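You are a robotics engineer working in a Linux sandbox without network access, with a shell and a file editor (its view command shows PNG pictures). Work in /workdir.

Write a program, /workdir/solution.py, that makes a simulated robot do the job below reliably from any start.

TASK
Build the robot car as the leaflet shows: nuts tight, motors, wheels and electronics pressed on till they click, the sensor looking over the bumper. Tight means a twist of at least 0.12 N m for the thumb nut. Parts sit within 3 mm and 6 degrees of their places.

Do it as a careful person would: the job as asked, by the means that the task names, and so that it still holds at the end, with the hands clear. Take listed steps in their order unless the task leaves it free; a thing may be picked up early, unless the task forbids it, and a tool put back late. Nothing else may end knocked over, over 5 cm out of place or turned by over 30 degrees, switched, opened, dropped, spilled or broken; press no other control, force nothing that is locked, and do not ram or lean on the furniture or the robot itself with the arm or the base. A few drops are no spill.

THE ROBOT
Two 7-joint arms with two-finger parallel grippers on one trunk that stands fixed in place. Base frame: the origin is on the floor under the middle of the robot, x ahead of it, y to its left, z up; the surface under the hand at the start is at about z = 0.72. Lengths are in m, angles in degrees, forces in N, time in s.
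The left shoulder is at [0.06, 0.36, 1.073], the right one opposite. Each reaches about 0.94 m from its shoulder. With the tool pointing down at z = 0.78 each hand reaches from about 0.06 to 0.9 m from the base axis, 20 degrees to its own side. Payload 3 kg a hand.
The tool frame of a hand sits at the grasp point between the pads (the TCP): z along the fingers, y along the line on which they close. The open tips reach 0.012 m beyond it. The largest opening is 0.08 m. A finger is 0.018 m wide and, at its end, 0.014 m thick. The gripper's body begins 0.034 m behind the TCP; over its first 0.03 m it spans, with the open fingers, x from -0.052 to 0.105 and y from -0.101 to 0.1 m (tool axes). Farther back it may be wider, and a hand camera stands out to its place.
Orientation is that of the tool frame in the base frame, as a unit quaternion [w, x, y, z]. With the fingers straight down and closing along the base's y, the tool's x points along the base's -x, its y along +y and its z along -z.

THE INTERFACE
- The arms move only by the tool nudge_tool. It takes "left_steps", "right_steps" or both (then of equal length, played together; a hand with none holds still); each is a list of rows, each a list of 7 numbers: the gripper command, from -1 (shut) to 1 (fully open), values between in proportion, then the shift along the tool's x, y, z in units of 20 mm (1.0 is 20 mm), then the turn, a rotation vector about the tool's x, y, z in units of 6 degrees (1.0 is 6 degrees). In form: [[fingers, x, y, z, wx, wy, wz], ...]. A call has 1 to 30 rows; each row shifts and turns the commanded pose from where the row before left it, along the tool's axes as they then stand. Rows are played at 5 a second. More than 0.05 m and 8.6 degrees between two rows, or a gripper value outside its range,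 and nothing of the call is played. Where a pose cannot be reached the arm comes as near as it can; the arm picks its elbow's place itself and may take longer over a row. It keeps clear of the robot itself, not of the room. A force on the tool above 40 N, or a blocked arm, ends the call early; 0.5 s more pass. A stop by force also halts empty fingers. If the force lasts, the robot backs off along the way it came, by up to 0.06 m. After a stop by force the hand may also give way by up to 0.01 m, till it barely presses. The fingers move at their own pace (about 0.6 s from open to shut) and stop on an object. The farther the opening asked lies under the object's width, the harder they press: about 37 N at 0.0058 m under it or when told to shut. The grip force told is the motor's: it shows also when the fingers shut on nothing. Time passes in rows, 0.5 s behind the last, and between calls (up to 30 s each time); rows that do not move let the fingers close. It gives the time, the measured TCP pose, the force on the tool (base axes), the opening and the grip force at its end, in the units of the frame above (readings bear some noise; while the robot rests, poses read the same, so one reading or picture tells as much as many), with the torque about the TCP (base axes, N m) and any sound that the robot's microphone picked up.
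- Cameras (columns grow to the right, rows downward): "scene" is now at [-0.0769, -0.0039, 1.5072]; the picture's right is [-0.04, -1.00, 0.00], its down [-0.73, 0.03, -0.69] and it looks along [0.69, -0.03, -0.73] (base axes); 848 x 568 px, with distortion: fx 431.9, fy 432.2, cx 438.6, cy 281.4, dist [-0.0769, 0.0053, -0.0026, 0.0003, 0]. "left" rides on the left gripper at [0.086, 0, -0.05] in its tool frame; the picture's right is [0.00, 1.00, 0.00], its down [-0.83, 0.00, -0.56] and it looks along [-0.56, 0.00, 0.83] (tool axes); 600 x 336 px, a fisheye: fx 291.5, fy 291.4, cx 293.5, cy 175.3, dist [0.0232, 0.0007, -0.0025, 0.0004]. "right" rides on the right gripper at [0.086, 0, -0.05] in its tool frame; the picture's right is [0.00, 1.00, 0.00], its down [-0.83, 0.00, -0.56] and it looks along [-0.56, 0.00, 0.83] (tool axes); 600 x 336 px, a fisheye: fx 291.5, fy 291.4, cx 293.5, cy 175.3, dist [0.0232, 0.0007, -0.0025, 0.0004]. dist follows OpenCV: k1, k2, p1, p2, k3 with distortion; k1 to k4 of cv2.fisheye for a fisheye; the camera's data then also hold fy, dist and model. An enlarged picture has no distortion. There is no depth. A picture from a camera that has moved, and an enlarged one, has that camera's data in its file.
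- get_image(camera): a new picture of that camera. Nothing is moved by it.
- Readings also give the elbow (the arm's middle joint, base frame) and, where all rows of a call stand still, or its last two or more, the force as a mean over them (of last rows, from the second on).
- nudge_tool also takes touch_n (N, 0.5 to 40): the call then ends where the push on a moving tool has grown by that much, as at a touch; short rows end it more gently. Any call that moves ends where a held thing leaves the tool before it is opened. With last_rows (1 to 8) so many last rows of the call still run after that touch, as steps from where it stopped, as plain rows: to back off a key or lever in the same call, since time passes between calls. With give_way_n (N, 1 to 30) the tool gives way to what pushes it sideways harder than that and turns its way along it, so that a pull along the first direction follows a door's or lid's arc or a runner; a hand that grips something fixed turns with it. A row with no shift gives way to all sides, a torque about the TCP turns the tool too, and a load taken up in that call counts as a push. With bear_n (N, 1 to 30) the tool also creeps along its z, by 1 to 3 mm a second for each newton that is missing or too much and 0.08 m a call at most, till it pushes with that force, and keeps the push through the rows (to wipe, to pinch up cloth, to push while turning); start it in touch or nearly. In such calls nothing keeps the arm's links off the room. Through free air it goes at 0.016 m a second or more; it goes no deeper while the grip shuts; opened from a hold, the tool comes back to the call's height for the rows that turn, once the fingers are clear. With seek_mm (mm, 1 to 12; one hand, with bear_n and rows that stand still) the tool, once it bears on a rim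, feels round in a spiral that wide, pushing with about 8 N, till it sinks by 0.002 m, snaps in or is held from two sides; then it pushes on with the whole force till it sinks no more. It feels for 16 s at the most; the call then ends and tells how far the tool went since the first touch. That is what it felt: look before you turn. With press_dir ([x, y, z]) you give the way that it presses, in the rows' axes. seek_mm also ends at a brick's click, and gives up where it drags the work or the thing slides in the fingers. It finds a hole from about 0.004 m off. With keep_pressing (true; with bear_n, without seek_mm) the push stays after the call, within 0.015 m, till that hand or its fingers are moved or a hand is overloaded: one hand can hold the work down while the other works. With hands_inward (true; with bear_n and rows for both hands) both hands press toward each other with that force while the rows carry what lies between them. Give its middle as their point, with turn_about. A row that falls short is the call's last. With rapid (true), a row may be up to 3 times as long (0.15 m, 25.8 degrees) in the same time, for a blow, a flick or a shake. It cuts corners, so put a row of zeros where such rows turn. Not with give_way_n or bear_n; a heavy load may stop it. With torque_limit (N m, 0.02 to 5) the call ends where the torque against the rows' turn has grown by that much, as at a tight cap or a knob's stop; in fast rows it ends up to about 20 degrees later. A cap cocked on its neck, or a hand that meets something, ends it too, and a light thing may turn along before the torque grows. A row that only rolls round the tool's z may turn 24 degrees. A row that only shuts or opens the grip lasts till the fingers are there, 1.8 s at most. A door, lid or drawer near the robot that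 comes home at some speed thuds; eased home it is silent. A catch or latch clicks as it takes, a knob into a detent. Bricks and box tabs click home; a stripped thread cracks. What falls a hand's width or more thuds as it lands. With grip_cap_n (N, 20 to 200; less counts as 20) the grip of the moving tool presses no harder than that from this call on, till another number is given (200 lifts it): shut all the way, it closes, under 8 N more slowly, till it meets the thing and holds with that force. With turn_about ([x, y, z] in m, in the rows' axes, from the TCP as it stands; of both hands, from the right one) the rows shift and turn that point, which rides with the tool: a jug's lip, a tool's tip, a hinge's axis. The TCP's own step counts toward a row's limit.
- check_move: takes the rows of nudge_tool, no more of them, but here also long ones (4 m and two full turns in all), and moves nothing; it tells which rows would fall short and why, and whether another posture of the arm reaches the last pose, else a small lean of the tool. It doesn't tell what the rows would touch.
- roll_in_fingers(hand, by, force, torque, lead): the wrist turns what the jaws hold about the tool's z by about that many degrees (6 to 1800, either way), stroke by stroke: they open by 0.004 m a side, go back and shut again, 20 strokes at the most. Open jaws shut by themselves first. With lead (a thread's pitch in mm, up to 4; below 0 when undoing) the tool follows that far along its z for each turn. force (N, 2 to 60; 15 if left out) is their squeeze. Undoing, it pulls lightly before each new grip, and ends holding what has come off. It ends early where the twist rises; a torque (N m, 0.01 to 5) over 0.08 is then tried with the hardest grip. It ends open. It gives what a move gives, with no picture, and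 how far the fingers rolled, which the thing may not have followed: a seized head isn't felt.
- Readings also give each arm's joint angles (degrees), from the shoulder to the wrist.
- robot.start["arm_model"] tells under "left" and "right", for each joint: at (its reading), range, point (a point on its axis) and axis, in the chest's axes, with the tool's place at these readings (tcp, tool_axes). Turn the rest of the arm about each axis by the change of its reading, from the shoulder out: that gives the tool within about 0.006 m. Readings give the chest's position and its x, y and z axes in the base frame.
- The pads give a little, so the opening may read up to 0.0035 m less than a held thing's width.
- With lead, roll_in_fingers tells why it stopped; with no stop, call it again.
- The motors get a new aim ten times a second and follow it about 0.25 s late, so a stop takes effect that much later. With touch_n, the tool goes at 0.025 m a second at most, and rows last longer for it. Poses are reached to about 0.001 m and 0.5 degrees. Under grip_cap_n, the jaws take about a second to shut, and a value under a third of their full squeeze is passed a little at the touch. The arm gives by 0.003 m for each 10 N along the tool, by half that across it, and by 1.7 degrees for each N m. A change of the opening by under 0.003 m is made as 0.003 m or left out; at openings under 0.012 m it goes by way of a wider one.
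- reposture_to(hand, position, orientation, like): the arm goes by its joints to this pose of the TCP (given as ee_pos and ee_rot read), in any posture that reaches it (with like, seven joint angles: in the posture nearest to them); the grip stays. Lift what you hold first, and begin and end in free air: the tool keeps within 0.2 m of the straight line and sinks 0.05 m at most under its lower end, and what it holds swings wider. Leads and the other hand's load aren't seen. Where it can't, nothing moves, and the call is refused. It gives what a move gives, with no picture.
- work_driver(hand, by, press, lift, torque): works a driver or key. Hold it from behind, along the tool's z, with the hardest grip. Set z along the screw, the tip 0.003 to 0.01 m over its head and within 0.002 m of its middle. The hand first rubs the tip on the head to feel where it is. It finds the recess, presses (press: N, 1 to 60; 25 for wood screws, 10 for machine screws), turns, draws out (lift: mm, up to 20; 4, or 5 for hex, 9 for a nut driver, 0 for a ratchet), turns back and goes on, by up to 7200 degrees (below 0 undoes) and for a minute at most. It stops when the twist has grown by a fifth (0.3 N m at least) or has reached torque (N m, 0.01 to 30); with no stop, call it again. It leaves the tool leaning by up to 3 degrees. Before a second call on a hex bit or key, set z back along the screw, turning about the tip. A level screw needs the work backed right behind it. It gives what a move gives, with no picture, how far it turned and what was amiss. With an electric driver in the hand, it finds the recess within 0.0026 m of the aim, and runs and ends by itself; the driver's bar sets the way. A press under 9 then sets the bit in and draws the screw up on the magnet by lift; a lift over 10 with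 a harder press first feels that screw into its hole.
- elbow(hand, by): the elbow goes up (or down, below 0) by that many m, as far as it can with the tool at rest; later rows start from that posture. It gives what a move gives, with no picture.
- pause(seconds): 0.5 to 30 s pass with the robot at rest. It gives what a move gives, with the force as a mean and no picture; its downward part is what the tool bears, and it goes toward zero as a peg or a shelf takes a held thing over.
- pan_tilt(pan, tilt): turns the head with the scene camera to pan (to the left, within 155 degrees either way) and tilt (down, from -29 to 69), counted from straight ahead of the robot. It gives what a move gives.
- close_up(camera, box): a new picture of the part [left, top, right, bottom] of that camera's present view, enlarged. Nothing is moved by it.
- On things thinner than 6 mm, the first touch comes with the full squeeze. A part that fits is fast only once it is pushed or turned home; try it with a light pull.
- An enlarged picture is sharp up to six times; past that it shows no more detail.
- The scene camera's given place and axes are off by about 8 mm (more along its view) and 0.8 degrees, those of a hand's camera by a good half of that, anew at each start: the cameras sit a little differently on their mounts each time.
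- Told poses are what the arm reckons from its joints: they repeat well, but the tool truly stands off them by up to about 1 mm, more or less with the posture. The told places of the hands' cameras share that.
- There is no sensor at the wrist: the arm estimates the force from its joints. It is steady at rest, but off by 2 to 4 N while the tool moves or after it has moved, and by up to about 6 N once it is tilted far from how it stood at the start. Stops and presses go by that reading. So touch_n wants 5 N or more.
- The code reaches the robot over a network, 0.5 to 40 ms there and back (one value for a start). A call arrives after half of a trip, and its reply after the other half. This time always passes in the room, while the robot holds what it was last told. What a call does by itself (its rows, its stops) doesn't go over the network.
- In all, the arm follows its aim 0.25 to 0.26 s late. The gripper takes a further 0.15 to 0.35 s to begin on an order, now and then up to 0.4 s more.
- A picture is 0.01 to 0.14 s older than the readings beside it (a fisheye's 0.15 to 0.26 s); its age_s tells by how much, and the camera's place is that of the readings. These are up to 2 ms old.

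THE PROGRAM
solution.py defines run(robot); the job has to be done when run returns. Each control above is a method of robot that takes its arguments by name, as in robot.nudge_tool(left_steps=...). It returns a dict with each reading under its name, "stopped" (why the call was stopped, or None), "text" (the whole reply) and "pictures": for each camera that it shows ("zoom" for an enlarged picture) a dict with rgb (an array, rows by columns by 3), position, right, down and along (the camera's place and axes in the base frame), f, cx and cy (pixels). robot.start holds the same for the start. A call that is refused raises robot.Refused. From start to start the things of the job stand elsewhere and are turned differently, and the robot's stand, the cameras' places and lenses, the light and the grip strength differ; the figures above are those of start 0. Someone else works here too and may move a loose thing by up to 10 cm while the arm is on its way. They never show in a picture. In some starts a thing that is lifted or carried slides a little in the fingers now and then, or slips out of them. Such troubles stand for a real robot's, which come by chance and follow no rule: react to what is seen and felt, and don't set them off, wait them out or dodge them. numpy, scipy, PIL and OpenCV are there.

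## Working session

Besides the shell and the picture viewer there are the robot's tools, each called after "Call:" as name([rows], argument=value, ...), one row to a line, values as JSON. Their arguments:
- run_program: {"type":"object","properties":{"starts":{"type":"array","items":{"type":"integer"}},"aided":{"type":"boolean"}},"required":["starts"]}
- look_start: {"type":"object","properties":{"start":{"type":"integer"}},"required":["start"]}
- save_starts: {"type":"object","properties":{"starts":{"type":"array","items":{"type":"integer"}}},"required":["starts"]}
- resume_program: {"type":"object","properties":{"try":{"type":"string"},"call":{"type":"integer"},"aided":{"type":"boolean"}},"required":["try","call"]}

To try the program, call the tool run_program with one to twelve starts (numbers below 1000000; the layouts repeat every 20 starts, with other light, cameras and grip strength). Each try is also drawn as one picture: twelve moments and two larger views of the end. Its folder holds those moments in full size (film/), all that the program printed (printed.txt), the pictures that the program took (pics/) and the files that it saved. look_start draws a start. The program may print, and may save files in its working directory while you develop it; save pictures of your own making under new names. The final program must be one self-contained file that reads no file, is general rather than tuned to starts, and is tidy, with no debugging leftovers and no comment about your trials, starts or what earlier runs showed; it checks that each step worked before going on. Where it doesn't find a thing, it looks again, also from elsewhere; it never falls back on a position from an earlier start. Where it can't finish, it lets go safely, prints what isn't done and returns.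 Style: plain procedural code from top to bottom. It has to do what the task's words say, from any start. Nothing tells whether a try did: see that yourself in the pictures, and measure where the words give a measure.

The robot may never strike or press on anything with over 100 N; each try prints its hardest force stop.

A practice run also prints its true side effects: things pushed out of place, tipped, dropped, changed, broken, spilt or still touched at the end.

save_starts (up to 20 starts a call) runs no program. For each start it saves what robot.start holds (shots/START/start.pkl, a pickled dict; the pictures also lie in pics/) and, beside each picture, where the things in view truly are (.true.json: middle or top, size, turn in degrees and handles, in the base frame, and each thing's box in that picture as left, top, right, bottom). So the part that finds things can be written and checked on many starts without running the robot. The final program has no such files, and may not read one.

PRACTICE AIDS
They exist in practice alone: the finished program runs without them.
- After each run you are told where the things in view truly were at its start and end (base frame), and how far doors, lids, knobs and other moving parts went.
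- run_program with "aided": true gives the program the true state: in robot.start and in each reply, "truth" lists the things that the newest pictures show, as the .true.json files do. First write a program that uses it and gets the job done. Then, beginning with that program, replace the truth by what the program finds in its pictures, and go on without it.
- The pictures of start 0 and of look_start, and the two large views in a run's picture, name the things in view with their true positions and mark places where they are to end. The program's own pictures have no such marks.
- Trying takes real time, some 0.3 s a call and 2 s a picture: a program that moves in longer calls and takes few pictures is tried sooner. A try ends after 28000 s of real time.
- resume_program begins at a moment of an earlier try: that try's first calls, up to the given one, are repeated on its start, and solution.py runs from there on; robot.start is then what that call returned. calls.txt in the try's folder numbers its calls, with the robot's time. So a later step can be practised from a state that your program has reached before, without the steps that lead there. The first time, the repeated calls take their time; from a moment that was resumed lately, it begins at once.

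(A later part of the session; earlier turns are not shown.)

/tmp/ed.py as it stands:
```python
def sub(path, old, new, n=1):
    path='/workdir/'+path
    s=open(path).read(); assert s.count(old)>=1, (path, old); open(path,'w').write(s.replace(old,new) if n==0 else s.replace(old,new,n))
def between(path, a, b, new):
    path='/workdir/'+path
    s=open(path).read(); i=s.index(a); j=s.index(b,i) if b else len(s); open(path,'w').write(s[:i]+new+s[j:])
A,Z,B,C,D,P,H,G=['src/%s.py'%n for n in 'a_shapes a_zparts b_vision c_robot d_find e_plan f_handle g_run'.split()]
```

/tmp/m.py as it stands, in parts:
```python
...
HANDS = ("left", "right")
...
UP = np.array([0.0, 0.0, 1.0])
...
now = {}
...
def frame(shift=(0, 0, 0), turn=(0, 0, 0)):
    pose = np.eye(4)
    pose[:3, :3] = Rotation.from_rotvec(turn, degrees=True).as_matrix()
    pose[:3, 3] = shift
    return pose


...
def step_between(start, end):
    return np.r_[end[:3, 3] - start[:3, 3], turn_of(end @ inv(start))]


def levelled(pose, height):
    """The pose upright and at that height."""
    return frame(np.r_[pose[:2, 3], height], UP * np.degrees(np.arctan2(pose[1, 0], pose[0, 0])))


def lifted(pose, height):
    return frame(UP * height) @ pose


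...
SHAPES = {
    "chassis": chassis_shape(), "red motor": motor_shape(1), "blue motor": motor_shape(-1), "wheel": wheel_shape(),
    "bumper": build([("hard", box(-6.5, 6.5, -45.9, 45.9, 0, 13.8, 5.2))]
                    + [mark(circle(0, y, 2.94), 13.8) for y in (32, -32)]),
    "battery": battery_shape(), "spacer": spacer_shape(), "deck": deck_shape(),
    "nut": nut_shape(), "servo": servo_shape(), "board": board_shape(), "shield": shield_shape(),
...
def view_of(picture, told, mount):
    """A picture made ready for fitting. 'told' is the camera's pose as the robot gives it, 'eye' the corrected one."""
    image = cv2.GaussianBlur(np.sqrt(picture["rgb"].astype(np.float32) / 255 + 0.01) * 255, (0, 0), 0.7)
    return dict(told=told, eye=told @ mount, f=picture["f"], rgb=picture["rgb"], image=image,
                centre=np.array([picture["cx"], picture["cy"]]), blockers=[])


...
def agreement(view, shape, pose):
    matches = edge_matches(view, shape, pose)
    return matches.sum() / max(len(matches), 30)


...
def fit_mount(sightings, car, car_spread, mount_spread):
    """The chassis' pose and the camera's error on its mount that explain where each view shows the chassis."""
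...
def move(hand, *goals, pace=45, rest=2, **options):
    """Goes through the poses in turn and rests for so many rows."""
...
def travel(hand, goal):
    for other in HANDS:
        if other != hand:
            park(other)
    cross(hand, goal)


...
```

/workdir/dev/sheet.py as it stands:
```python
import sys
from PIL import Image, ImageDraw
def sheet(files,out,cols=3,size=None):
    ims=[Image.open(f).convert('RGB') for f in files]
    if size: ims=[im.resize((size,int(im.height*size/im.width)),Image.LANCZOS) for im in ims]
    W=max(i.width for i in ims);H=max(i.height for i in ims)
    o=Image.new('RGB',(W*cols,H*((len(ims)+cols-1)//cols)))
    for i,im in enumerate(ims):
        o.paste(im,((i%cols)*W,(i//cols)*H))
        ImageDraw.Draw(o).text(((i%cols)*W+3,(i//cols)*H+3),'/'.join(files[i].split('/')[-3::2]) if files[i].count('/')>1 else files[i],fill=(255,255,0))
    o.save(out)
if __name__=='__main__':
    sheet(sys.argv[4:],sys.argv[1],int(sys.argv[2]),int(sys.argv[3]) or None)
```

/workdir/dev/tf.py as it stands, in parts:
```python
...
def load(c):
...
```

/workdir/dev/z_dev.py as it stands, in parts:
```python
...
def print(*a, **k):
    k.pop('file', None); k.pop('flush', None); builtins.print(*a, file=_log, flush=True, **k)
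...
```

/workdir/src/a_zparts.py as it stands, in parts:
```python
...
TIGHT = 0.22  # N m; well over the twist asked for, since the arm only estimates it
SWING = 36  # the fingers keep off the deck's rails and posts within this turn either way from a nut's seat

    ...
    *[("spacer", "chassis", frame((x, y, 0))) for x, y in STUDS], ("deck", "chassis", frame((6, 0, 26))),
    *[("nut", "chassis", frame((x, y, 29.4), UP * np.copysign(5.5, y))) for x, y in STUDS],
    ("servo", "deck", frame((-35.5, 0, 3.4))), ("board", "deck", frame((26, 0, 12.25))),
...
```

```bash
cd /workdir; cat src/d_find.py
```

```text
# ---------------------------------------------------------------- finding the car and the parts

SHOWN = 0.35  # the least agreement at which a head picture counts as showing a part

# Ranges of hue, saturation and value once the picture is balanced so that the mat has MAT_COLOUR.
MAT_COLOUR = np.array([85, 125, 170], np.float32)
COLOURS = {
    "orange": ((4, 28), (0.55, 1), (110, 999)), "yellow": ((52, 105), (0.22, 1), (80, 999)),
    "brass": ((33, 52), (0.5, 1), (80, 999)), "black": ((0, 360), (0, 1), (0, 84)),
    "blue": ((212, 238), (0.62, 1), (50, 999)), "white": ((0, 360), (0, 0.3), (110, 999)),
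    "green": ((125, 185), (0.22, 1), (20, 130)), "purple": ((250, 325), (0.15, 1), (15, 110)),
    "red": ((0, 12), (0.55, 1), (100, 999)), "mat": ((195, 222), (0.3, 0.62), (60, 999)),
    "plate": ((6, 28), (0.4, 1), (60, 999)), "wood": ((28, 50), (0.2, 0.5), (90, 999)),
}


def colour_mask(view, colour):
    """The pixels of that colour, once the camera's flattening of highlights and its colour cast are taken out."""
    if "hsv" not in view:
        rgb = cv2.GaussianBlur(view["rgb"].astype(np.float32), (0, 0), 1)
        rgb /= (1 - (rgb / 263) ** 6) ** (1 / 6)
        bluish = (rgb[..., 2] > 1.15 * rgb[..., 0] + 5) & (rgb[..., 1] > 60)
        mat = np.median(rgb[bluish], axis=0) if bluish.mean() > 0.01 else MAT_COLOUR
        view["hsv"] = cv2.cvtColor(rgb * MAT_COLOUR / mat, cv2.COLOR_RGB2HSV)
    return cv2.inRange(view["hsv"], *np.array(COLOURS[colour], float).T.copy()) > 0


def silhouette(view, shape, pose):
    mask = np.zeros(view["image"].shape[:2], np.uint8)
    pixels = project(view, apply(pose, np.vstack(shape["corners"]))).round().astype(np.int32)
    for piece in np.split(pixels, np.cumsum([len(corners) for corners in shape["corners"][:-1]], dtype=int)):
        cv2.fillConvexPoly(mask, cv2.convexHull(piece), 1)
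    return mask > 0


def colour_spots(mask, size, count):
    """The pixels round which the mask is densest for a thing of that radius in pixels, best first."""
    scale = min(1.0, 5 / size)
    small = cv2.resize(mask.astype(np.float32), None, fx=scale, fy=scale, interpolation=cv2.INTER_AREA)
    dense = cv2.GaussianBlur(small, (0, 0), 0.45 * size * scale) - cv2.GaussianBlur(small, (0, 0), 1.1 * size * scale)
    rows, columns = np.nonzero((dense > 0.015) & (dense == cv2.dilate(dense, np.ones((5, 5)))))
    order = np.argsort(-dense[rows, columns])[:count]
    return (np.c_[columns, rows][order] + 0.5) / scale - 0.5


def headings(kind):
    """Turns about the upright, close enough together for the search."""
    return [about("z", angle) for angle in np.arange(0, PARTS[kind]["period"], 6)]


def sight_chassis(view, guess, reach):
    """The chassis near the guess in a picture whose camera may be well off its told place, as (agreement, pose)."""
    shape, spread = SHAPES["chassis"], (20, 20, 20, 1, 1, 3)
    for depth, turns in ((6, (-3, 0, 3)), (2, (0,))):
        flat = levelled(guess, guess[2, 3])
        guesses = [stepped(flat, (0, 0, k * depth, 0, 0, turn)) for k in range(-4, 5) for turn in turns]
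        guess = fit([view], shape, locate(view, shape, guesses, spread, reach, 3)[1], spread)
    return agreement(view, shape, guess), guess


def find_chassis():
    """The chassis as the head camera sees it; the head looks about if it has to."""
    pan, tilt = now["head"]
    for aside in (0, 35, -35):
        if aside:
            call("pan_tilt", pan=pan + aside, tilt=tilt)
        wide = now["wide"]["scene"] = call("get_image", camera="scene")["pictures"]["scene"]
        whole = view_of(wide, camera_pose(wide), np.eye(4))
        for spot in colour_spots(colour_mask(whole, "orange"), 30, 3):
            middle = frame(ray_point(whole, spot, mat_height() + PLATE_OVER_MAT))
            view = snap("scene", apply(middle, box(-110, 110, -110, 110, 0, 1)), 25)
            rough = search(view, SHAPES["chassis"], [middle @ turn for turn in headings("chassis")], 50)[0]
            match, pose = max((sight_chassis(view, rough @ about("z", a), 35) for a in (0, 180)), key=lambda f: f[0])
            if match > 0.4:
                return view, pose
    raise Trouble("the chassis was not found")


def calibrate_hand(hand, car):
    """Looks at the chassis from several sides to learn how the camera sits. Gives the chassis' pose."""
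    side, ahead, sightings = SIDE[hand], frame(car[:3, 3]), []
    for x, y, z, yaw in ((-70, 20, 170, 0), (-70, 120, 150, 0), (20, 70, 150, -80), (-10, 40, 160, -140),
                         (-70, -30, 160, 40), (-70, -90, 150, 0), (-120, 10, 115, 0)):
        travel(hand, within_reach(hand, ahead @ frame((x, y * side, z), (0, 0, yaw * side)) @ DOWN))
        view = look(hand, apply(car, SHAPES["chassis"]["points"]), margin=15 if sightings else 45)
        match, seen = sight_chassis(view, car, 30 if sightings else 50)
        if match > 0.4:
            car = car if sightings else levelled(seen, seen[2, 3])
            sightings.append((view, seen))
    if len(sightings) < 5:
        raise Trouble(f"the {hand} camera did not see the chassis well enough")
    car, now["mount"][hand] = fit_mount(sightings, car, (20, 20, 20, 0.1, 0.1, 5), (8, 8, 8, 0.6, 0.6, 0.6))
    return car


def feel_plate(hand, car):
    """The height of the chassis' plate by a light touch. Upright views leave it open how high a camera sits."""
    over = placed(DOWN, apply(car, (8, 0, 12)))
    now["opening"][hand] = 20
    travel(hand, lifted(over, 25))
    touched = move(hand, lifted(over, -20), pace=2, touch_n=6)["stopped"]
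    if touched:
        press(hand, -UP, 4)
    height = now["tool"][hand][2, 3] - 12
    withdraw(hand)
    if not touched or abs(height - car[2, 3]) > 16:
        raise Trouble(f"the {hand} hand did not feel the chassis")
    return height


def find_mat(car):
    """The mat under the chassis, with its x ahead."""
    height = car[2, 3] - PLATE_OVER_MAT
    view = snap("scene", box(-260, 260, -420, 420, 0, 1) + np.r_[car[:2, 3], height], 0)
    mask = cv2.morphologyEx(colour_mask(view, "mat").astype(np.uint8), cv2.MORPH_OPEN, np.ones((7, 7)))
    for contour in cv2.findContours(mask, cv2.RETR_EXTERNAL, cv2.CHAIN_APPROX_SIMPLE)[0]:
        rim = [ray_point(view, pixel, height)[:2] for pixel in cv2.convexHull(contour)[:, 0]]
        middle, size, angle = cv2.minAreaRect(np.float32(rim))
        if np.allclose(sorted(size), (MAT[1] - MAT[0], MAT[3] - MAT[2]), atol=25):
            return frame((*middle, height), UP * ((angle + 45) % 90 - 45))
    raise Trouble("the mat was not found")


def calibrate():
    """Brings the three cameras and both arms to agree on where the chassis is."""
    park_both()
    view, seen = find_chassis()
    near, far = sorted(HANDS, key=lambda hand: stretch(hand, placed(DOWN, seen[:3, 3])))
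    cars = {far: calibrate_hand(far, seen)}
    cars[near] = calibrate_hand(near, cars[far])
    height = feel_plate(near, cars[near])
    for hand, lens in now["lens"].items():
        now["mount"][hand] = inv(lens) @ frame(UP * (cars[hand][2, 3] - height)) @ lens @ now["mount"][hand]
    apart = step_between(cars[near], cars[far])
    if norm(apart[:2]) > 8:
        raise Trouble("the hands disagree on where the chassis is")
    car = levelled(stepped(cars[near], apart / 2), height)
    now["mount"]["scene"] = fit_mount([(view, seen)], car, [0.01] * 6, (10, 10, 20, 1, 1, 1))[1]
    park_both()
    now["mat"] = find_mat(car)
    now["things"] = [dict(kind="chassis", pose=car, on=None, fast=True)]


def follow_car():
    """Finds the chassis anew, with all that is on it, in case it has been pushed."""
    chassis = now["things"][0]
    was = chassis["pose"]
    car = combined([(SHAPES[thing["kind"]], inv(was) @ pose_of(thing)) for thing in now["things"] if thing["fast"]])
    view = snap("scene", apply(was, box(-210, 210, -190, 190, 0, 80)), 0)
    guesses = [was @ about("z", angle) for angle in range(-45, 46, 3)]
    match, pose = locate(view, car, guesses, (5, 5, 0.01, 0.01, 0.01, 3), 110, 3)
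    if norm(step_between(was, pose)) > 5 and match > agreement(view, car, was) + 0.1:
        chassis["pose"] = levelled(pose, was[2, 3])


def floor_at(points, margin=0):
    """The height of the mat, or of the table beside it, under those points."""
    x, y, _ = apply(inv(now["mat"]), points).T
    beside = np.max([MAT[0] - x, x - MAT[1], MAT[2] - y, y - MAT[3]], axis=0) > MAT_RIM + margin
    return mat_height() - MAT_OVER_TABLE * beside


def over_floor(shape, pose):
    points = apply(pose, shape["points"])
    return (points[:, 2] - floor_at(points)).min()


def overview():
    """Two pictures of the mat's halves from the head."""
    return [snap("scene", apply(now["mat"], box(-205, 165, -30 * side, 350 * side, 0, 48)), 0) for side in (1, -1)]


def faced(kind, pose):
    """Of the poses in which the part looks the same, the one that is turned most like the car. A wheel stands with
    its hub toward the car."""
    period = PARTS[kind]["period"]
    local = inv(now["mat"]) @ pose
    heading = turn_of(local)[2] + 180 * (kind == "wheel" and local[1, 3] < 0)
    return pose @ about("z", -period * np.round(heading / period))


def unexplained(view, kind, margin):
    """The places within margin of the mat where the part's colour shows and belongs to no known thing."""
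    shape, part = SHAPES[kind], PARTS[kind]
    height = part["stands"] + shape["middle"][2]
    free = np.zeros(view["rgb"].shape[:2], np.uint8)
    region = level(outline(MAT[0] - margin, MAT[1] - 5, MAT[2] - margin, MAT[3] + margin), height)
    cv2.fillConvexPoly(free, project(view, apply(now["mat"], region)).astype(np.int32), 1)
    view["blockers"] = blockers()
    for other, pose, _ in view["blockers"]:
        free[silhouette(view, other, pose)] = 0
    mask = colour_mask(view, part["colour"]) & (cv2.erode(free, np.ones((5, 5))) > 0)
    spots = colour_spots(mask, shape["radius"] / pixel_size(view, shape, now["mat"]), 6)
    return [ray_point(view, spot, floor_at(ray_point(view, spot, mat_height() + height)) + height) for spot in spots]


def shows(view, kind, pose):
    """How well a head picture shows a part of that kind in that pose; 0 where the colours are wrong."""
    shape, part = SHAPES[kind], PARTS[kind]
    inside = silhouette(view, shape, pose)
    wanted = [(part["colour"], part["share"])] + [(part.get("band"), 0.04)] * ("band" in part)
    coloured = all(colour_mask(view, colour)[inside].sum() > share * inside.sum() for colour, share in wanted)
    framed = in_picture(view, project(view, apply(pose, shape["points"]))).mean()
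    return agreement(view, shape, pose) * framed * coloured


def find_standing(views, kind, margin):
    """The best sighting of an upright part of that kind that is not a known thing, or None."""
    shape, found, spread = SHAPES[kind], [(SHOWN, None)], (5, 5, 0.3, 0.1, 0.1, 4)
    for view in views:
        for middle in unexplained(view, kind, margin):
            guesses = [frame(middle) @ turn @ frame(-shape["middle"]) for turn in headings(kind)]
            pose = locate(view, shape, guesses, spread, 5 + shape["radius"] / 2, 4)[1]
            turned = locate(view, shape, [pose @ frame(shape["middle"] * (2, 2, 0), UP * 180)], spread, 8)[1]
            found += [(shows(view, kind, pose), faced(kind, pose)) for pose in (pose, turned)
                      if not among(pose, now["things"][1:])]
    return max(found, key=lambda f: f[0])[1]


def loose(kind=None):
    """The known parts that are not on the car, of one kind or of all."""
    return [thing for thing in now["things"] if not thing["fast"] and kind in (None, thing["kind"])]


def missing(kind):
    return COUNT.get(kind, 1) - sum(thing["kind"] == kind for thing in now["things"])


def note(kind, pose):
    if pose is not None:
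        now["things"].append(dict(kind=kind, pose=pose, on=None, fast=False))
    return pose is not None


def forget(things):
    now["things"] = [thing for thing in now["things"] if not any(thing is other for other in things)]


def among(pose, things):
    return any(norm((pose - pose_of(thing))[:3, 3]) < 12 for thing in things)


def still_there(views, thing):
    shape = SHAPES[thing["kind"]]
    views = [dict(view, blockers=blockers(thing)) for view in views]
    poses = [fit([view], shape, pose_of(thing), (2, 2, 0.3, 0.1, 0.1, 1), 2) for view in views]
    return any(shows(view, thing["kind"], pose) > SHOWN for view, pose in zip(views, poses))


def find_parts():
    """Finds from the head the parts that are not on the car and not where they were, and gives the pictures. A part
    that the head makes out nowhere is taken to be where it was."""
    views = overview()
    unseen = [thing for thing in loose() if not still_there(views, thing)]
    forget(unseen)
    for margin, kind in itertools.product((10, 120), list(PARTS)[1:]):
        while missing(kind) and note(kind, find_standing(views, kind, margin)):
            pass
    for thing in unseen:
        if missing(thing["kind"]) and not among(pose_of(thing), loose(thing["kind"])):
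            now["things"].append(thing)
    if not now["holders"]:
        now["holders"] = [(SHAPES[PARTS[thing["kind"]]["holder"]], thing["pose"]) for thing in loose()
                          if "holder" in PARTS[thing["kind"]]]
    return views


# ---------------------------------------------------------------- finding a part that has fallen

def look_round(point, reach):
    """Pictures from three sides of all within reach of the point."""
    x, y, _ = apply(inv(now["mat"]), point)
    spot = apply(now["mat"], (min(x, MAT[1] - 20), y, max(108 + reach / 2, CLEARANCE + 12)))
    hand = min(HANDS, key=lambda hand: stretch(hand, placed(DOWN, spot)))
    off, heading = twist(hand, placed(DOWN, spot))
    top = mat_height() + skyline(None)[tuple(cells(point))] + 30
    now["opening"][hand], views = 80, []
    for turn in (-100, 0, 100):
        travel(hand, within_reach(hand, frame(spot, UP * (heading - off + turn)) @ DOWN @ frame((10, 0, 0))))
        views.append(look(hand, rod(*point[:2], [(mat_height(), reach), (top, reach)]), margin=0))
    return views


def all_turns(kind):
    """Orientations about 15 degrees apart that cover all ways in which the part can lie."""
    k = np.arange(180) + 0.5
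    leans = [about("z", 137.508 * i) @ about("y", np.degrees(np.arccos(1 - i / 90))) for i in k]
    if kind == "wheel":
        return [lean @ about("x", 90) for lean in leans]
    return [lean @ about("z", spin) for lean in leans for spin in range(0, PARTS[kind]["period"], 15)]


def colours_of(kind):
    return [PARTS[kind][key] for key in ("colour", "band", "also") if key in PARTS[kind]]


def likeness(view, kind, point):
    """The view as a coarse map of how likely each pixel shows that part, from -1 to 1. What has the colour of a known
    thing, where that thing is, does not count."""
    likely = np.full(view["rgb"].shape[:2], 0.4)
    for shape, pose, _ in view["blockers"][1:]:
        likely[silhouette(view, shape, pose)] = -0.3
    for backdrop in ("mat", "plate", "wood"):
        likely[colour_mask(view, backdrop)] = -1
    mask = np.any([colour_mask(view, colour) for colour in colours_of(kind)], axis=0)
    for thing in now["things"]:
        inside = cv2.dilate(np.uint8(silhouette(view, SHAPES[thing["kind"]], pose_of(thing))), np.ones((7, 7))) > 0
        mask &= ~(inside & np.any([colour_mask(view, colour) for colour in colours_of(thing["kind"])], axis=0))
    for finger in view["blockers"][-2:]:
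        mask[silhouette(view, *finger[:2])] = False
    cv2.drawContours(likely, cv2.findContours(np.uint8(mask), cv2.RETR_EXTERNAL, cv2.CHAIN_APPROX_SIMPLE)[0], -1, 1, -1)
    scale = 20 * pixel_size(view, SHAPES[kind], frame(point)) / SHAPES[kind]["radius"]
    image = cv2.resize(likely.astype(np.float32), None, fx=scale, fy=scale, interpolation=cv2.INTER_AREA)
    return dict(view, image=image, f=view["f"] * scale, centre=(view["centre"] + 0.5) * scale - 0.5)


def likely_places(maps, shape, point, reach, count):
    """The places round the point where all maps show a blob of the shape's size."""
    span = np.arange(-reach, reach + 1, 3)
    grid = np.array(list(itertools.product(span, span, range(-15, 120, 3)))) + np.r_[point[:2], mat_height()]
    score = 0
    for view in maps:
        dense = cv2.GaussianBlur(np.pad(np.maximum(view["image"], 0), 1), (0, 0), 8, borderType=cv2.BORDER_CONSTANT)
        columns, rows = np.clip(project(view, grid) + 1.5, 0, np.array(dense.shape[::-1]) - 1).astype(int).T
        score = score + np.sqrt(dense[rows, columns])
    for _ in range(count):
        yield grid[score.argmax()]
        score[norm(grid - grid[score.argmax()], axis=1) < shape["radius"]] = 0


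def match_silhouettes(maps, shape, turns, middle):
    """Each of those orientations at the place near the middle where it covers the likeliest pixels, best first."""
    shifts = np.array(list(itertools.product(range(-10, 11), repeat=3))) * shape["radius"] / 16
    windows = []
    for view in maps:
        centre = project(view, middle)
        patch = cv2.warpAffine(view["image"], np.c_[np.eye(2), 45 - centre], (91, 91))
        template = dict(view, image=np.zeros((51, 51)), centre=view["centre"] + 25 - centre)
        columns, rows = np.clip(project(view, middle + shifts) - centre + 20.5, 0, 40).astype(int).T
        windows.append((patch, template, rows * 41 + columns))
    found = []
    for turn in turns:
        pose = frame(middle) @ turn @ frame(-shape["middle"])
        score = sum(cv2.matchTemplate(patch, np.float32(silhouette(template, shape, pose)), cv2.TM_CCORR).take(at)
                    for patch, template, at in windows)
        found.append((score.max(), frame(shifts[score.argmax()]) @ pose))
    return [pose for _, pose in sorted(found, key=lambda f: -f[0])]


def fit_freely(views, shape, pose):
    """The fit from that pose, as (how much of the shape's edges shows, their usual agreement, the pose)."""
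    for distance in (shape["radius"] / 7, 1.5):
        pose = fit(views, shape, pose, (20,) * 6, distance)
    matches = [edge_matches(view, shape, pose) for view in views]
    usual = np.median([match.sum() / max(len(match), 50) for match in matches])
    possible = usual > 0.25 and over_floor(shape, pose) > -4
    return (np.concatenate(matches) - 0.25).sum() * possible, usual * possible, pose


def find_lying(views, kind, point, reach):
    """The pose of a part near the point, however it lies, or None. Each good fit is also tried flipped and tilted."""
    shape, found, pivot = SHAPES[kind], [], frame(SHAPES[kind]["points"].mean(0))
    maps = [likeness(view, kind, point) for view in views]
    others = [np.eye(4)] + [about(axis, angle) for axis in "xyz" for angle in (-25, 25, -90, 90, 180)]

    def best_of(poses):
        return max((fit_freely(views, shape, pose) for pose in poses), key=lambda f: f[0])

    for middle in likely_places(maps, shape, point, reach, 3):
        best = best_of(match_silhouettes(maps, shape, all_turns(kind), middle)[:25])
        for _ in range(2 * (best[0] > 0)):
            best = best_of(best[2] @ pivot @ turn @ inv(pivot) for turn in others)
        found.append(best)
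        if best[1] > 0.55:
            break
    _, usual, pose = max(found, key=lambda f: f[0])
    return at_rest(kind, upright(kind, pose)) if usual > 0.45 else None


def upright(kind, pose):
    """Of the poses in which a round or reversible part looks the same, the most upright."""
    if kind in ("spacer", "bumper") and lean_of(pose) > 90:
        pose = pose @ frame(2 * SHAPES[kind]["middle"], (180, 0, 0))
    x, y, z = pose[2, :3]
    if kind == "wheel":
        return pose @ about("y", np.degrees(np.arctan2(x, z)))
    return pose @ about("z", np.degrees(np.arctan2(y, x)) * (PARTS[kind]["period"] == 1))


def at_rest(kind, pose):
    """The pose made level and set on the floor, if it is nearly so."""
    pose = levelled(pose, pose[2, 3]) if lean_of(pose) < 3 else pose
    over = over_floor(SHAPES[kind], pose)
    return lifted(pose, -over) if over < 2.5 else pose


def inspect(kind, point):
    """Looks from close by for a part of that kind, other than the known ones, round the point. Its pose, or None."""
    point, reach = np.r_[point[:2], mat_height() + 20], 50 + SHAPES[kind]["radius"] / 2
    return find_lying(look_round(point, reach), kind, point, reach)


def find_again(kind, lost):
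    """Finds the parts anew, and with care the one of that kind that gave trouble: where the head makes out such a part,
    where it was last, where its colour shows, and round about."""
    last = [] if lost is None else [apply(pose_of(lost), SHAPES[kind]["middle"])]
    forget([lost])
    others = loose(kind)
    views = find_parts()
    sighted = [thing for thing in loose(kind) if not among(thing["pose"], others)]
    forget(sighted)
    leads = [thing["pose"][:3, 3] for thing in sighted] + last
    leads += [middle for view in views for middle in unexplained(view, kind, 120)[:2]]
    leads += [point + way for point in last for way in level(circle(0, 0, 95)[::4], 0)]
    while leads and missing(kind):
        note(kind, inspect(kind, leads[0]))
        leads = [lead for lead in leads if norm((lead - leads[0])[:2]) > 30]
    now["things"] += sighted[:missing(kind)]
    if not loose(kind):
        raise Defeat(f"the {kind} was not found")
```

```bash
cd /workdir; grep -h "feel" runs/04[0-3]*/log.txt runs/03[5-9]*/log.txt 2>/dev/null | awk '{print $2,$3,$5,$3-$5}' | tr '\n' ';'; echo; cat runs/041_start1000/printed.txt; cat src/b_vision.py
```

```text
right 768.60 757.70 10.9;right 768.10 764.81 3.29;right 768.90 763.91 4.99;left 768.20 754.26 13.94;right 768.30 761.18 7.12;right 768.80 774.75 -5.95;left hand not 0;left 768.30 754.03 14.27;right 768.40 763.89 4.51;right 768.30 763.65 4.65;right 768.20 754.03 14.17;right 768.30 778.90 -10.6;right 768.50 781.91 -13.41;right 768.30 783.99 -15.69;right 768.50 771.83 -3.33;
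the right hand did not feel the chassis; looking again


# ---------------------------------------------------------------- fitting shapes to pictures

def camera_pose(picture):
    axes = np.c_[picture["right"], picture["down"], picture["along"]]
    return frame(np.array(picture["position"]) * 1000, Rotation.from_matrix(axes).as_rotvec(degrees=True))


def view_of(picture, told, mount):
    """A picture made ready for fitting. 'told' is the camera's pose as the robot gives it, 'eye' the corrected one."""
    image = cv2.GaussianBlur(np.sqrt(picture["rgb"].astype(np.float32) / 255 + 0.01) * 255, (0, 0), 0.7)
    return dict(told=told, eye=told @ mount, f=picture["f"], rgb=picture["rgb"], image=image,
                centre=np.array([picture["cx"], picture["cy"]]), blockers=[])


def project(view, points):
    seen = apply(inv(view["eye"]), points)
    return view["centre"] + view["f"] * seen[..., :2] / np.maximum(seen[..., 2:], 1)


def ray_point(view, pixel, height):
    """Where the ray of that pixel meets the level plane at that height."""
    ray = view["eye"][:3, :3] @ np.r_[(pixel - view["centre"]) / view["f"], 1]
    return view["eye"][:3, 3] + ray * (height - view["eye"][2, 3]) / ray[2]


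def in_picture(view, pixels):
    return ((pixels > 4) & (pixels < np.array(view["image"].shape[1::-1]) - 5)).all(1)


def pixel_size(view, shape, pose):
    return max(apply(inv(view["eye"]) @ pose, shape["middle"])[2], 30) / view["f"]


def hidden(shape, eye, points, grow):
    rays = points - eye
    length = norm(rays, axis=1)
    result = np.zeros(len(points), bool)
    off_axis = norm(np.cross(rays, shape["middle"] - eye), axis=1) / length
    near = np.nonzero(off_axis < shape["radius"] + 2)[0]
    for planes in shape["solids"] if len(near) else ():
        slope = rays[near] @ planes[:, :3].T + 1e-9
        hit = -(planes[:, :3] @ eye + planes[:, 3] - grow) / slope
        entry, leave = np.where(slope < 0, hit, -np.inf).max(1), np.where(slope > 0, hit, np.inf).min(1)
        result[near] |= (entry < leave) & (entry * length[near] < length[near] - 0.25) & (leave > 0)
    return result


def visible_edges(view, shape, pose, spacing=4.0):
    """Points on the edges that the view should show: where they are, their pixels and the edges' normals there."""
    eye = apply(inv(pose), view["eye"][:3, 3])
    first, second = (((eye - shape["a"]) * face).sum(1) > 0 for face in shape["faces"])
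    shown = (first != second) | (first & second & shape["crease"])
    a, b = shape["a"][shown], shape["b"][shown]
    span = project(view, apply(pose, b)) - project(view, apply(pose, a))
    lengths = np.clip(norm(span, axis=1), 1e-6, 2000)
    ends = np.r_[0, np.cumsum(lengths)]
    stops = np.arange(spacing / 2, ends[-1], spacing)
    edge = np.searchsorted(ends, stops) - 1
    local = a[edge] + (b - a)[edge] * ((stops - ends[edge]) / lengths[edge])[:, None]
    points = apply(pose, local)
    pixels = project(view, points)
    keep = in_picture(view, pixels)
    raised = local + (shape["faces"][0] * (shape["faces"][0] == shape["faces"][1]).all(1)[:, None])[shown][edge]
    keep[keep] = ~hidden(shape, eye, raised[keep], -0.05)
    for other, where, grow in view["blockers"]:
        back = inv(where)
        keep[keep] = ~hidden(other, apply(back, view["eye"][:3, 3]), apply(back, points[keep]), grow)
    normals = span[edge[keep]][:, ::-1] * (-1, 1)
    return points[keep], pixels[keep], normals / (norm(normals, axis=1)[:, None] + 1e-9)


def nearest_edges(image, pixels, normals, reach):
    """For each point, how far along its normal the picture's best edge lies, and how strong that is."""
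    steps = np.arange(-reach - 1.5, reach + 1.51, 0.5)
    profile = 0
    for aside in (-1.5, 0, 1.5):
        at = (pixels + aside * normals[:, ::-1] * (1, -1))[:, None] + steps[None, :, None] * normals[:, None]
        profile += cv2.remap(image, at.astype(np.float32), None, cv2.INTER_LINEAR, borderMode=cv2.BORDER_REPLICATE) / 3
    slope, steps = norm(profile[:, 4:] - profile[:, :-4], axis=2), steps[3:-3]
    before, here, after = slope[:, :-2], slope[:, 1:-1], slope[:, 2:]
    merit = ((here >= before) & (here > after)) * here / (here + 15) * np.exp(-0.5 * (steps / reach) ** 2)
    best = np.arange(len(pixels)), merit.argmax(1)
    fine = 0.25 * (before - after)[best] / np.minimum((before - 2 * here + after)[best], -1e-6)
    found = merit[best] > 0
    return np.where(found, steps[best[1]] + fine, 0), np.where(found, here[best], 0)


def edge_equations(view, shape, pose, reach):
    """Weighted least-squares rows that tie a small step of the pose to the edges found within reach pixels."""
    points, pixels, normals = visible_edges(view, shape, pose)
    if len(points) < 8:
        return np.zeros((0, 6)), np.zeros(0)
    offsets, strength = nearest_edges(view["image"], pixels, normals, reach)
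    seen = apply(inv(view["eye"]), points)
    pull = np.c_[normals, -(normals * seen[:, :2]).sum(1) / seen[:, 2]] * (view["f"] / seen[:, 2:])
    pull = pull @ view["eye"][:3, :3].T
    noise = np.hypot(0.5, 0.15 / pixel_size(view, shape, pose)) * np.sqrt(max(len(points) / 60, 1))
    weight = np.clip(strength / 15, 0, 1) / np.sqrt(1 + (3 * offsets / reach) ** 2) / noise
    return np.c_[pull, np.radians(np.cross(points - pose[:3, 3], pull))] * weight[:, None], offsets * weight


def fit(views, shape, guess, spread, reach=2.5, start=None):
    """The pose that lays the shape's edges on those of the pictures. It keeps near the guess by spread (three shifts
    and three turns) and looks for edges up to reach mm away."""
    pose = guess if start is None else start
    stiffness = np.diag(1 / np.array(spread, float))
    for distance in np.geomspace(reach, min(reach, 0.5), 7):
        parts = [edge_equations(view, shape, pose, max(distance / pixel_size(view, shape, pose), 2)) for view in views]
        rows = np.vstack([p[0] for p in parts] + [stiffness])
        wanted = np.concatenate([p[1] for p in parts] + [stiffness @ step_between(pose, guess)])
        pose = stepped(pose, np.linalg.lstsq(rows, wanted, rcond=None)[0])
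    return pose


def edge_maps(image):
    """How clearly each pixel is an edge, from 0 to 1, for twelve directions of the edge's normal."""
    right, down = (cv2.Sobel(image, cv2.CV_32F, *order, scale=0.25) for order in ((1, 0), (0, 1)))
    xx, xy, yy = (cv2.GaussianBlur(pair.sum(2), (0, 0), 0.8) for pair in (right * right, right * down, down * down))
    noise = float(np.sqrt(np.median(xx + yy)))
    maps = []
    for angle in np.arange(12) * np.pi / 12:
        c, s = float(np.cos(angle)), float(np.sin(angle))
        slope = np.maximum(c * c * xx + 2 * c * s * xy + s * s * yy, 0)
        clear = np.maximum(np.sqrt(slope) - 2 * np.sqrt(np.maximum(xx + yy - slope, 0)) - 0.5 * noise, 0)
        maps.append(clear / (clear + 2 * noise + 2))
    return np.array(maps)


def direction_bins(normals):
    return np.round(np.arctan2(normals[:, 1], normals[:, 0]) * 12 / np.pi).astype(int) % 12


def shrunk(view, scale):
    """The view at a lower resolution, with its edge maps."""
    scale = min(1.0, 2 ** (np.round(2 * np.log2(scale)) / 2))
    sizes = view.setdefault("sizes", {})
    if scale not in sizes:
        image = cv2.resize(view["image"], None, fx=scale, fy=scale, interpolation=cv2.INTER_AREA)
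        sizes[scale] = dict(image=image, maps=edge_maps(image))
    return dict(view, f=view["f"] * scale, centre=(view["centre"] + 0.5) * scale - 0.5, **sizes[scale])


def edge_matches(view, shape, pose):
    """How clearly the picture shows each bit of the shape's edges at that pose, from 0 to 1."""
    small = shrunk(view, pixel_size(view, shape, pose) / 0.3)
    _, pixels, normals = visible_edges(small, shape, pose, 2.0)
    columns, rows = np.round(pixels).astype(int).T
    return small["maps"][direction_bins(normals), rows, columns]


def agreement(view, shape, pose):
    matches = edge_matches(view, shape, pose)
    return matches.sum() / max(len(matches), 30)


def search(view, shape, guesses, reach, keep=1):
    """Slides each guessed pose over the picture by up to reach mm; the best few, moved level to where they match."""
    small = shrunk(view, pixel_size(view, shape, guesses[0]) / max(shape["radius"] / 50, 0.5))
    limit = int(reach / pixel_size(small, shape, guesses[0])) + 1
    maps = np.pad(small["maps"], ((0, 0), (limit, limit), (limit, limit)))
    windows = np.lib.stride_tricks.sliding_window_view(maps, (2 * limit + 1,) * 2, (1, 2))
    found = []
    for pose in guesses:
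        _, pixels, normals = visible_edges(small, shape, pose)
        columns, rows = np.round(pixels).astype(int).T
        votes = cv2.GaussianBlur(windows[direction_bins(normals), rows, columns].sum(0), (0, 0), 0.7)
        shift = np.array(np.unravel_index(votes.argmax(), votes.shape))[::-1] - limit
        middle = apply(pose, shape["middle"])
        moved = ray_point(small, project(small, middle) + shift, middle[2]) - middle
        found.append((votes.max() / (len(pixels) + 10), frame(moved) @ pose))
    return [pose for _, pose in sorted(found, key=lambda f: -f[0])[:keep]]


def locate(view, shape, guesses, spread, reach, keep=1):
    """The best match near the guesses, as (agreement, pose)."""
    poses = [fit([view], shape, pose, spread) for pose in search(view, shape, guesses, reach, keep)]
    return max(((agreement(view, shape, pose), pose) for pose in poses), key=lambda f: f[0])


def best_fit(views, shape, guess, spread, starts):
    """Of the fits from those starts, the one that agrees best with all views, as (agreement, pose)."""
    found = []
    for pose in starts:
        for reach in (2.5, 1):
            pose = fit(views, shape, placed(guess, np.r_[pose[:2, 3], guess[2, 3]]), spread, reach, pose)
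        found.append((np.mean([agreement(view, shape, pose) for view in views]), pose))
    return max(found, key=lambda f: f[0])


def fit_mount(sightings, car, car_spread, mount_spread):
    """The chassis' pose and the camera's error on its mount that explain where each view shows the chassis."""
    sure = [np.linalg.qr(edge_equations(view, SHAPES["chassis"], seen, 2)[0], "r") for view, seen in sightings]

    def misfit(x):
        pose, mount = stepped(car, x[:6]), frame(x[6:9], x[9:])
        misses = [weight @ step_between(seen, view["eye"] @ inv(view["told"] @ mount) @ pose)
                  for weight, (view, seen) in zip(sure, sightings)]
        return np.concatenate(misses + [x / np.r_[car_spread, mount_spread]])

    x = least_squares(misfit, least_squares(misfit, np.zeros(12)).x, loss="soft_l1", f_scale=3).x
    return stepped(car, x[:6]), frame(x[6:9], x[9:])
```

```bash
cd /workdir; for f in runs/0[2-4]*/log.txt; do s=$(echo $f | sed 's/.*start//; s/\/.*//'); echo "$s $(grep -h ' mount ' $f | head -3 | sed 's/ mount//; s/  */ /g' | tr '\n' ' ')"; done | sort -n -u | cut -c1-200
```

```text
8 
64  left [-3.2 1.53 1.17 0.04 -0.05 0.29]   right [ 0.89 1.07 7.51 0.13 0.29 -0.26]   scene [ 3.73 -3.57 13.67 0.92 -0.25 -0.01] 
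67  left [-0.54 1.4 0.66 -0.01 -0.52 -0.35]   right [ 0.44 3.14 -2.21 -0.09 -0.45 0.15]   scene [-4.31 -4.46 0.18 -0.1 -0.1 -0.12] 
69  left [ 1.21 -0.03 -0.75 -0.07 -0.11 0.57]   right [-1.52 2.05 -7.36 0. 0.41 0.24]   scene [ -5.31 -1.92 -17.64 -0.66 0.67 0.56] 
70  left [ 2.45 -3.81 -4.92 -0.18 0.11 -0.23]   right [-3.01 0.08 1.03 0.1 0.23 0.59]   scene [-1.25 3.68 2.31 -0.19 0.54 0.1 ] 
71  left [-1.33 1.32 -5.66 0.01 -0.46 -0.09]   right [-2.37 -1.04 -1.87 -0.34 -0.36 -0.35]   scene [ 4.78 -3.52 4.62 0.39 0.19 0.54] 
72 
73  left [-4.75 -5.66 -2.83 0.27 -0.11 -0.32]   right [-1.86 -2.27 -1.29 0.15 0.04 0.06]   scene [-1.36 -6.22 -2.6 -0.88 0.09 0.12] 
76  left [8.04 2.42 3.5 0.64 0.47 0.2 ]   right [ 1.67 0.15 -1.01 -0.1 -0. 0.04]   scene [ 4.46 -1.62 -1.31 -0.31 0.39 -0.39] 
77  left [-1.32 -0.26 1.72 0.21 0.07 -0.31]   right [ 0.18 1.51 -2.16 -0.12 0.38 -0.03]   scene [-3.88 2.13 10.19 -0.76 -0.61 -0.12] 
78  left [ 0.12 2.54 13.69 0.01 -0.24 0.13]   right [-1.3 -3.28 2.65 -0.14 0.21 -0.35]   scene [-1.68 0.76 10.11 -0.18 0.39 0.32] 
100 
101 
102 
103 
104 
105 
106 
107 
108 
109 
110 
111 
1000  left [-0.59 -1.19 2.55 0.36 -0.15 -0.17]   right [ 1.6 4.55 6.94 -0.15 0.32 0.04]   scene [ 1.04 7.18 19.91 0.1 -0.51 -0.41] 
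1005  left [ 4.46 0.95 -2.64 0.42 0.37 -0.33]   right [ 2.28 4.84 4.07 0.01 -0.22 -0.4 ]   scene [-3.95 2.3 5.19 0.16 -0.02 -0.89] 
1006  left [-8.41 6.82 -6.06 0.23 -0.48 0.37]   right [ 2.16 -3.19 0.96 -0.1 0.11 0.07]   scene [-3.36 -2.74 10.52 0.2 0.25 -0.48] 
1016  left [-1.63 3.81 3.44 0.22 -0.31 -0.18]   right [-9.91 3.02 14.44 -0.07 -0.02 0.37]   scene [ 1.68 0.06 0.15 0.1 0.35 -0.27] 
```

```bash
cd /workdir; cat > /tmp/t2.py <<'E'
import glob,pickle,sys
exec(open('/tmp/m.py').read())
np.set_printoptions(precision=2,suppress=True,linewidth=200)
for f in sorted(glob.glob('runs/0[34]*/ov/views_cal_*.pkl')):
    V=pickle.load(open(f,'rb'))
    S=pickle.load(open(f.split('/ov')[0]+'/state_0.pkl','rb'))['now'] if glob.glob(f.split('/ov')[0]+'/state_0.pkl') else None
    if S is None: continue
    h=S['things'][0]['pose'][2,3]
    for hand in HANDS:
        sg=[]
        for v in [v for v in V if v['camera']==hand and 'chassis' in v['fits']][:7]:
            w=view_of(dict(rgb=v['rgb'],f=v['f'],cx=v['centre'][0],cy=v['centre'][1]),v['told'],inv(v['told'])@v['eye'])
            w['blockers']=[(SHAPES[k],p,g) for k,p,g in v['blockers']]
            if agreement(w,SHAPES['chassis'],v['fits']['chassis'])>0.4: sg.append((w,v['fits']['chassis']))
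        if len(sg)<5: continue
        car=levelled(sg[0][1],sg[0][1][2,3]); out=[]
        for s in (20,1):
            c,m=fit_mount(sg,car,(20,20,s,0.1,0.1,5),(8,8,8,0.6,0.6,0.6))
            lens=S['lens'][hand]; m=inv(lens)@frame(UP*(c[2,3]-h))@lens@m
            out.append((c,m))
        print(f.split('/')[1],hand,len(sg),'first %.1f'%(car[2,3]-h),'old %.1f new %.1f'%(out[0][0][2,3]-h,out[1][0][2,3]-h),'dmount',step_between(out[0][1],out[1][1]),'dcar',step_between(out[0][0],out[1][0])[:2])
E
python /tmp/t2.py
```

```text
039_start73 left 7 first 1.4 old -2.2 new 1.3 dmount [-0.03  0.   -0.01  0.    0.01 -0.  ] dcar [-0.  0.]
039_start73 right 7 first 0.7 old 15.7 new 1.2 dmount [-0.13  0.02 -0.02  0.    0.02 -0.02] dcar [ 0.01 -0.02]
039_start78 left 7 first 9.9 old -16.8 new 8.9 dmount [-0.06  0.04 -0.05  0.01  0.   -0.01] dcar [-0.01 -0.  ]
039_start78 right 7 first 3.1 old 3.3 new 3.1 dmount [-0.  0.  0.  0.  0. -0.] dcar [-0.  0.]
040_start78 left 7 first 9.8 old -15.6 new 8.9 dmount [-0.25 -0.06  0.   -0.01  0.06 -0.03] dcar [0.02 0.02]
040_start78 right 7 first 3.7 old -10.9 new 3.5 dmount [-0.02  0.02 -0.03  0.01  0.01  0.  ] dcar [-0.01  0.01]
042_start1000 left 7 first 2.8 old 1.5 new 2.8 dmount [ 0.01 -0.    0.   -0.   -0.   -0.  ] dcar [-0. -0.]
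042_start1000 right 7 first 2.4 old -3.3 new 2.2 dmount [ 0.04 -0.01 -0.02 -0.   -0.01 -0.  ] dcar [-0. -0.]
042_start1005 left 7 first -1.4 old -17.0 new -2.0 dmount [-0.16  0.03 -0.11  0.02  0.04 -0.02] dcar [-0.03  0.03]
042_start1005 right 7 first 0.9 old -5.0 new 0.7 dmount [ 0.12 -0.02 -0.   -0.   -0.03  0.01] dcar [ 0. -0.]
042_start1006 left 7 first -8.0 old -13.9 new -8.1 dmount [-0.04  0.02 -0.01  0.    0.01 -0.  ] dcar [0.01 0.  ]
042_start1006 right 7 first 2.0 old -14.5 new 1.6 dmount [-0.09  0.02  0.    0.01  0.02  0.01] dcar [-0.01  0.  ]
042_start1016 left 7 first 0.6 old 5.0 new 0.7 dmount [-0.01  0.01  0.02 -0.   -0.    0.  ] dcar [ 0.02 -0.  ]
042_start1016 right 7 first 10.2 old -7.1 new 9.8 dmount [ 0.13 -0.05 -0.08  0.   -0.03 -0.  ] dcar [-0.07 -0.01]
```

```bash
cd /workdir; python - <<'E'
exec(open('/tmp/ed.py').read())
sub(D,"car, now[\"mount\"][hand] = fit_mount(sightings, car, (20, 20, 20, 0.1, 0.1, 5),","car, now[\"mount\"][hand] = fit_mount(sightings, car, (20, 20, 1, 0.1, 0.1, 5),")
sub(D,"travel(hand, lifted(over, 25))","travel(hand, lifted(over, 30))")
sub(D,"touched = move(hand, lifted(over, -20),","touched = move(hand, lifted(over, -28),")
sub(D,"abs(height - car[2, 3]) > 16","abs(height - car[2, 3]) > 24")
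sub(Z,"SWING = 36  # the fingers keep off the deck's rails and posts within this turn either way from a nut's seat","SWING = 30  # the fingers keep off the deck's rails and pocket within this turn either way from a nut's seat")
sub(Z,"UP * np.copysign(5.5, y)))","UP * -3))")
E
ls runs/042_start1000/ov/*_5.jpg runs/042_start1000/ov/*_4.jpg; python dev/sheet.py /tmp/s.png 4 450 $(ls runs/042_start1000/ov/*_5.jpg | sed -n '3,4p;7,8p') $(ls runs/042_start1000/ov/*_4.jpg | sed -n '3,4p;7,8p')
```

```text
runs/042_start1000/ov/0157_l_4.jpg
runs/042_start1000/ov/0159_l_4.jpg
runs/042_start1000/ov/0161_l_4.jpg
runs/042_start1000/ov/0163_l_4.jpg
runs/042_start1000/ov/0166_s_4.jpg
runs/042_start1000/ov/0167_s_4.jpg
runs/042_start1000/ov/0168_s_4.jpg
runs/042_start1000/ov/0170_l_4.jpg
runs/042_start1000/ov/0172_l_4.jpg
runs/042_start1000/ov/0174_l_4.jpg
runs/042_start1000/ov/0176_l_4.jpg
runs/042_start1000/ov/0178_l_4.jpg
runs/042_start1000/ov/0180_l_4.jpg
runs/042_start1000/ov/0182_l_4.jpg
runs/042_start1000/ov/0185_l_4.jpg
runs/042_start1000/ov/0187_l_4.jpg
runs/042_start1000/ov/0194_l_4.jpg
runs/042_start1000/ov/0196_l_4.jpg
runs/042_start1000/ov/0198_l_5.jpg
runs/042_start1000/ov/0200_l_5.jpg
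runs/042_start1000/ov/0202_l_5.jpg
runs/042_start1000/ov/0204_l_5.jpg
runs/042_start1000/ov/0211_l_5.jpg
runs/042_start1000/ov/0214_l_5.jpg
runs/042_start1000/ov/0221_l_5.jpg
runs/042_start1000/ov/0223_l_5.jpg
```

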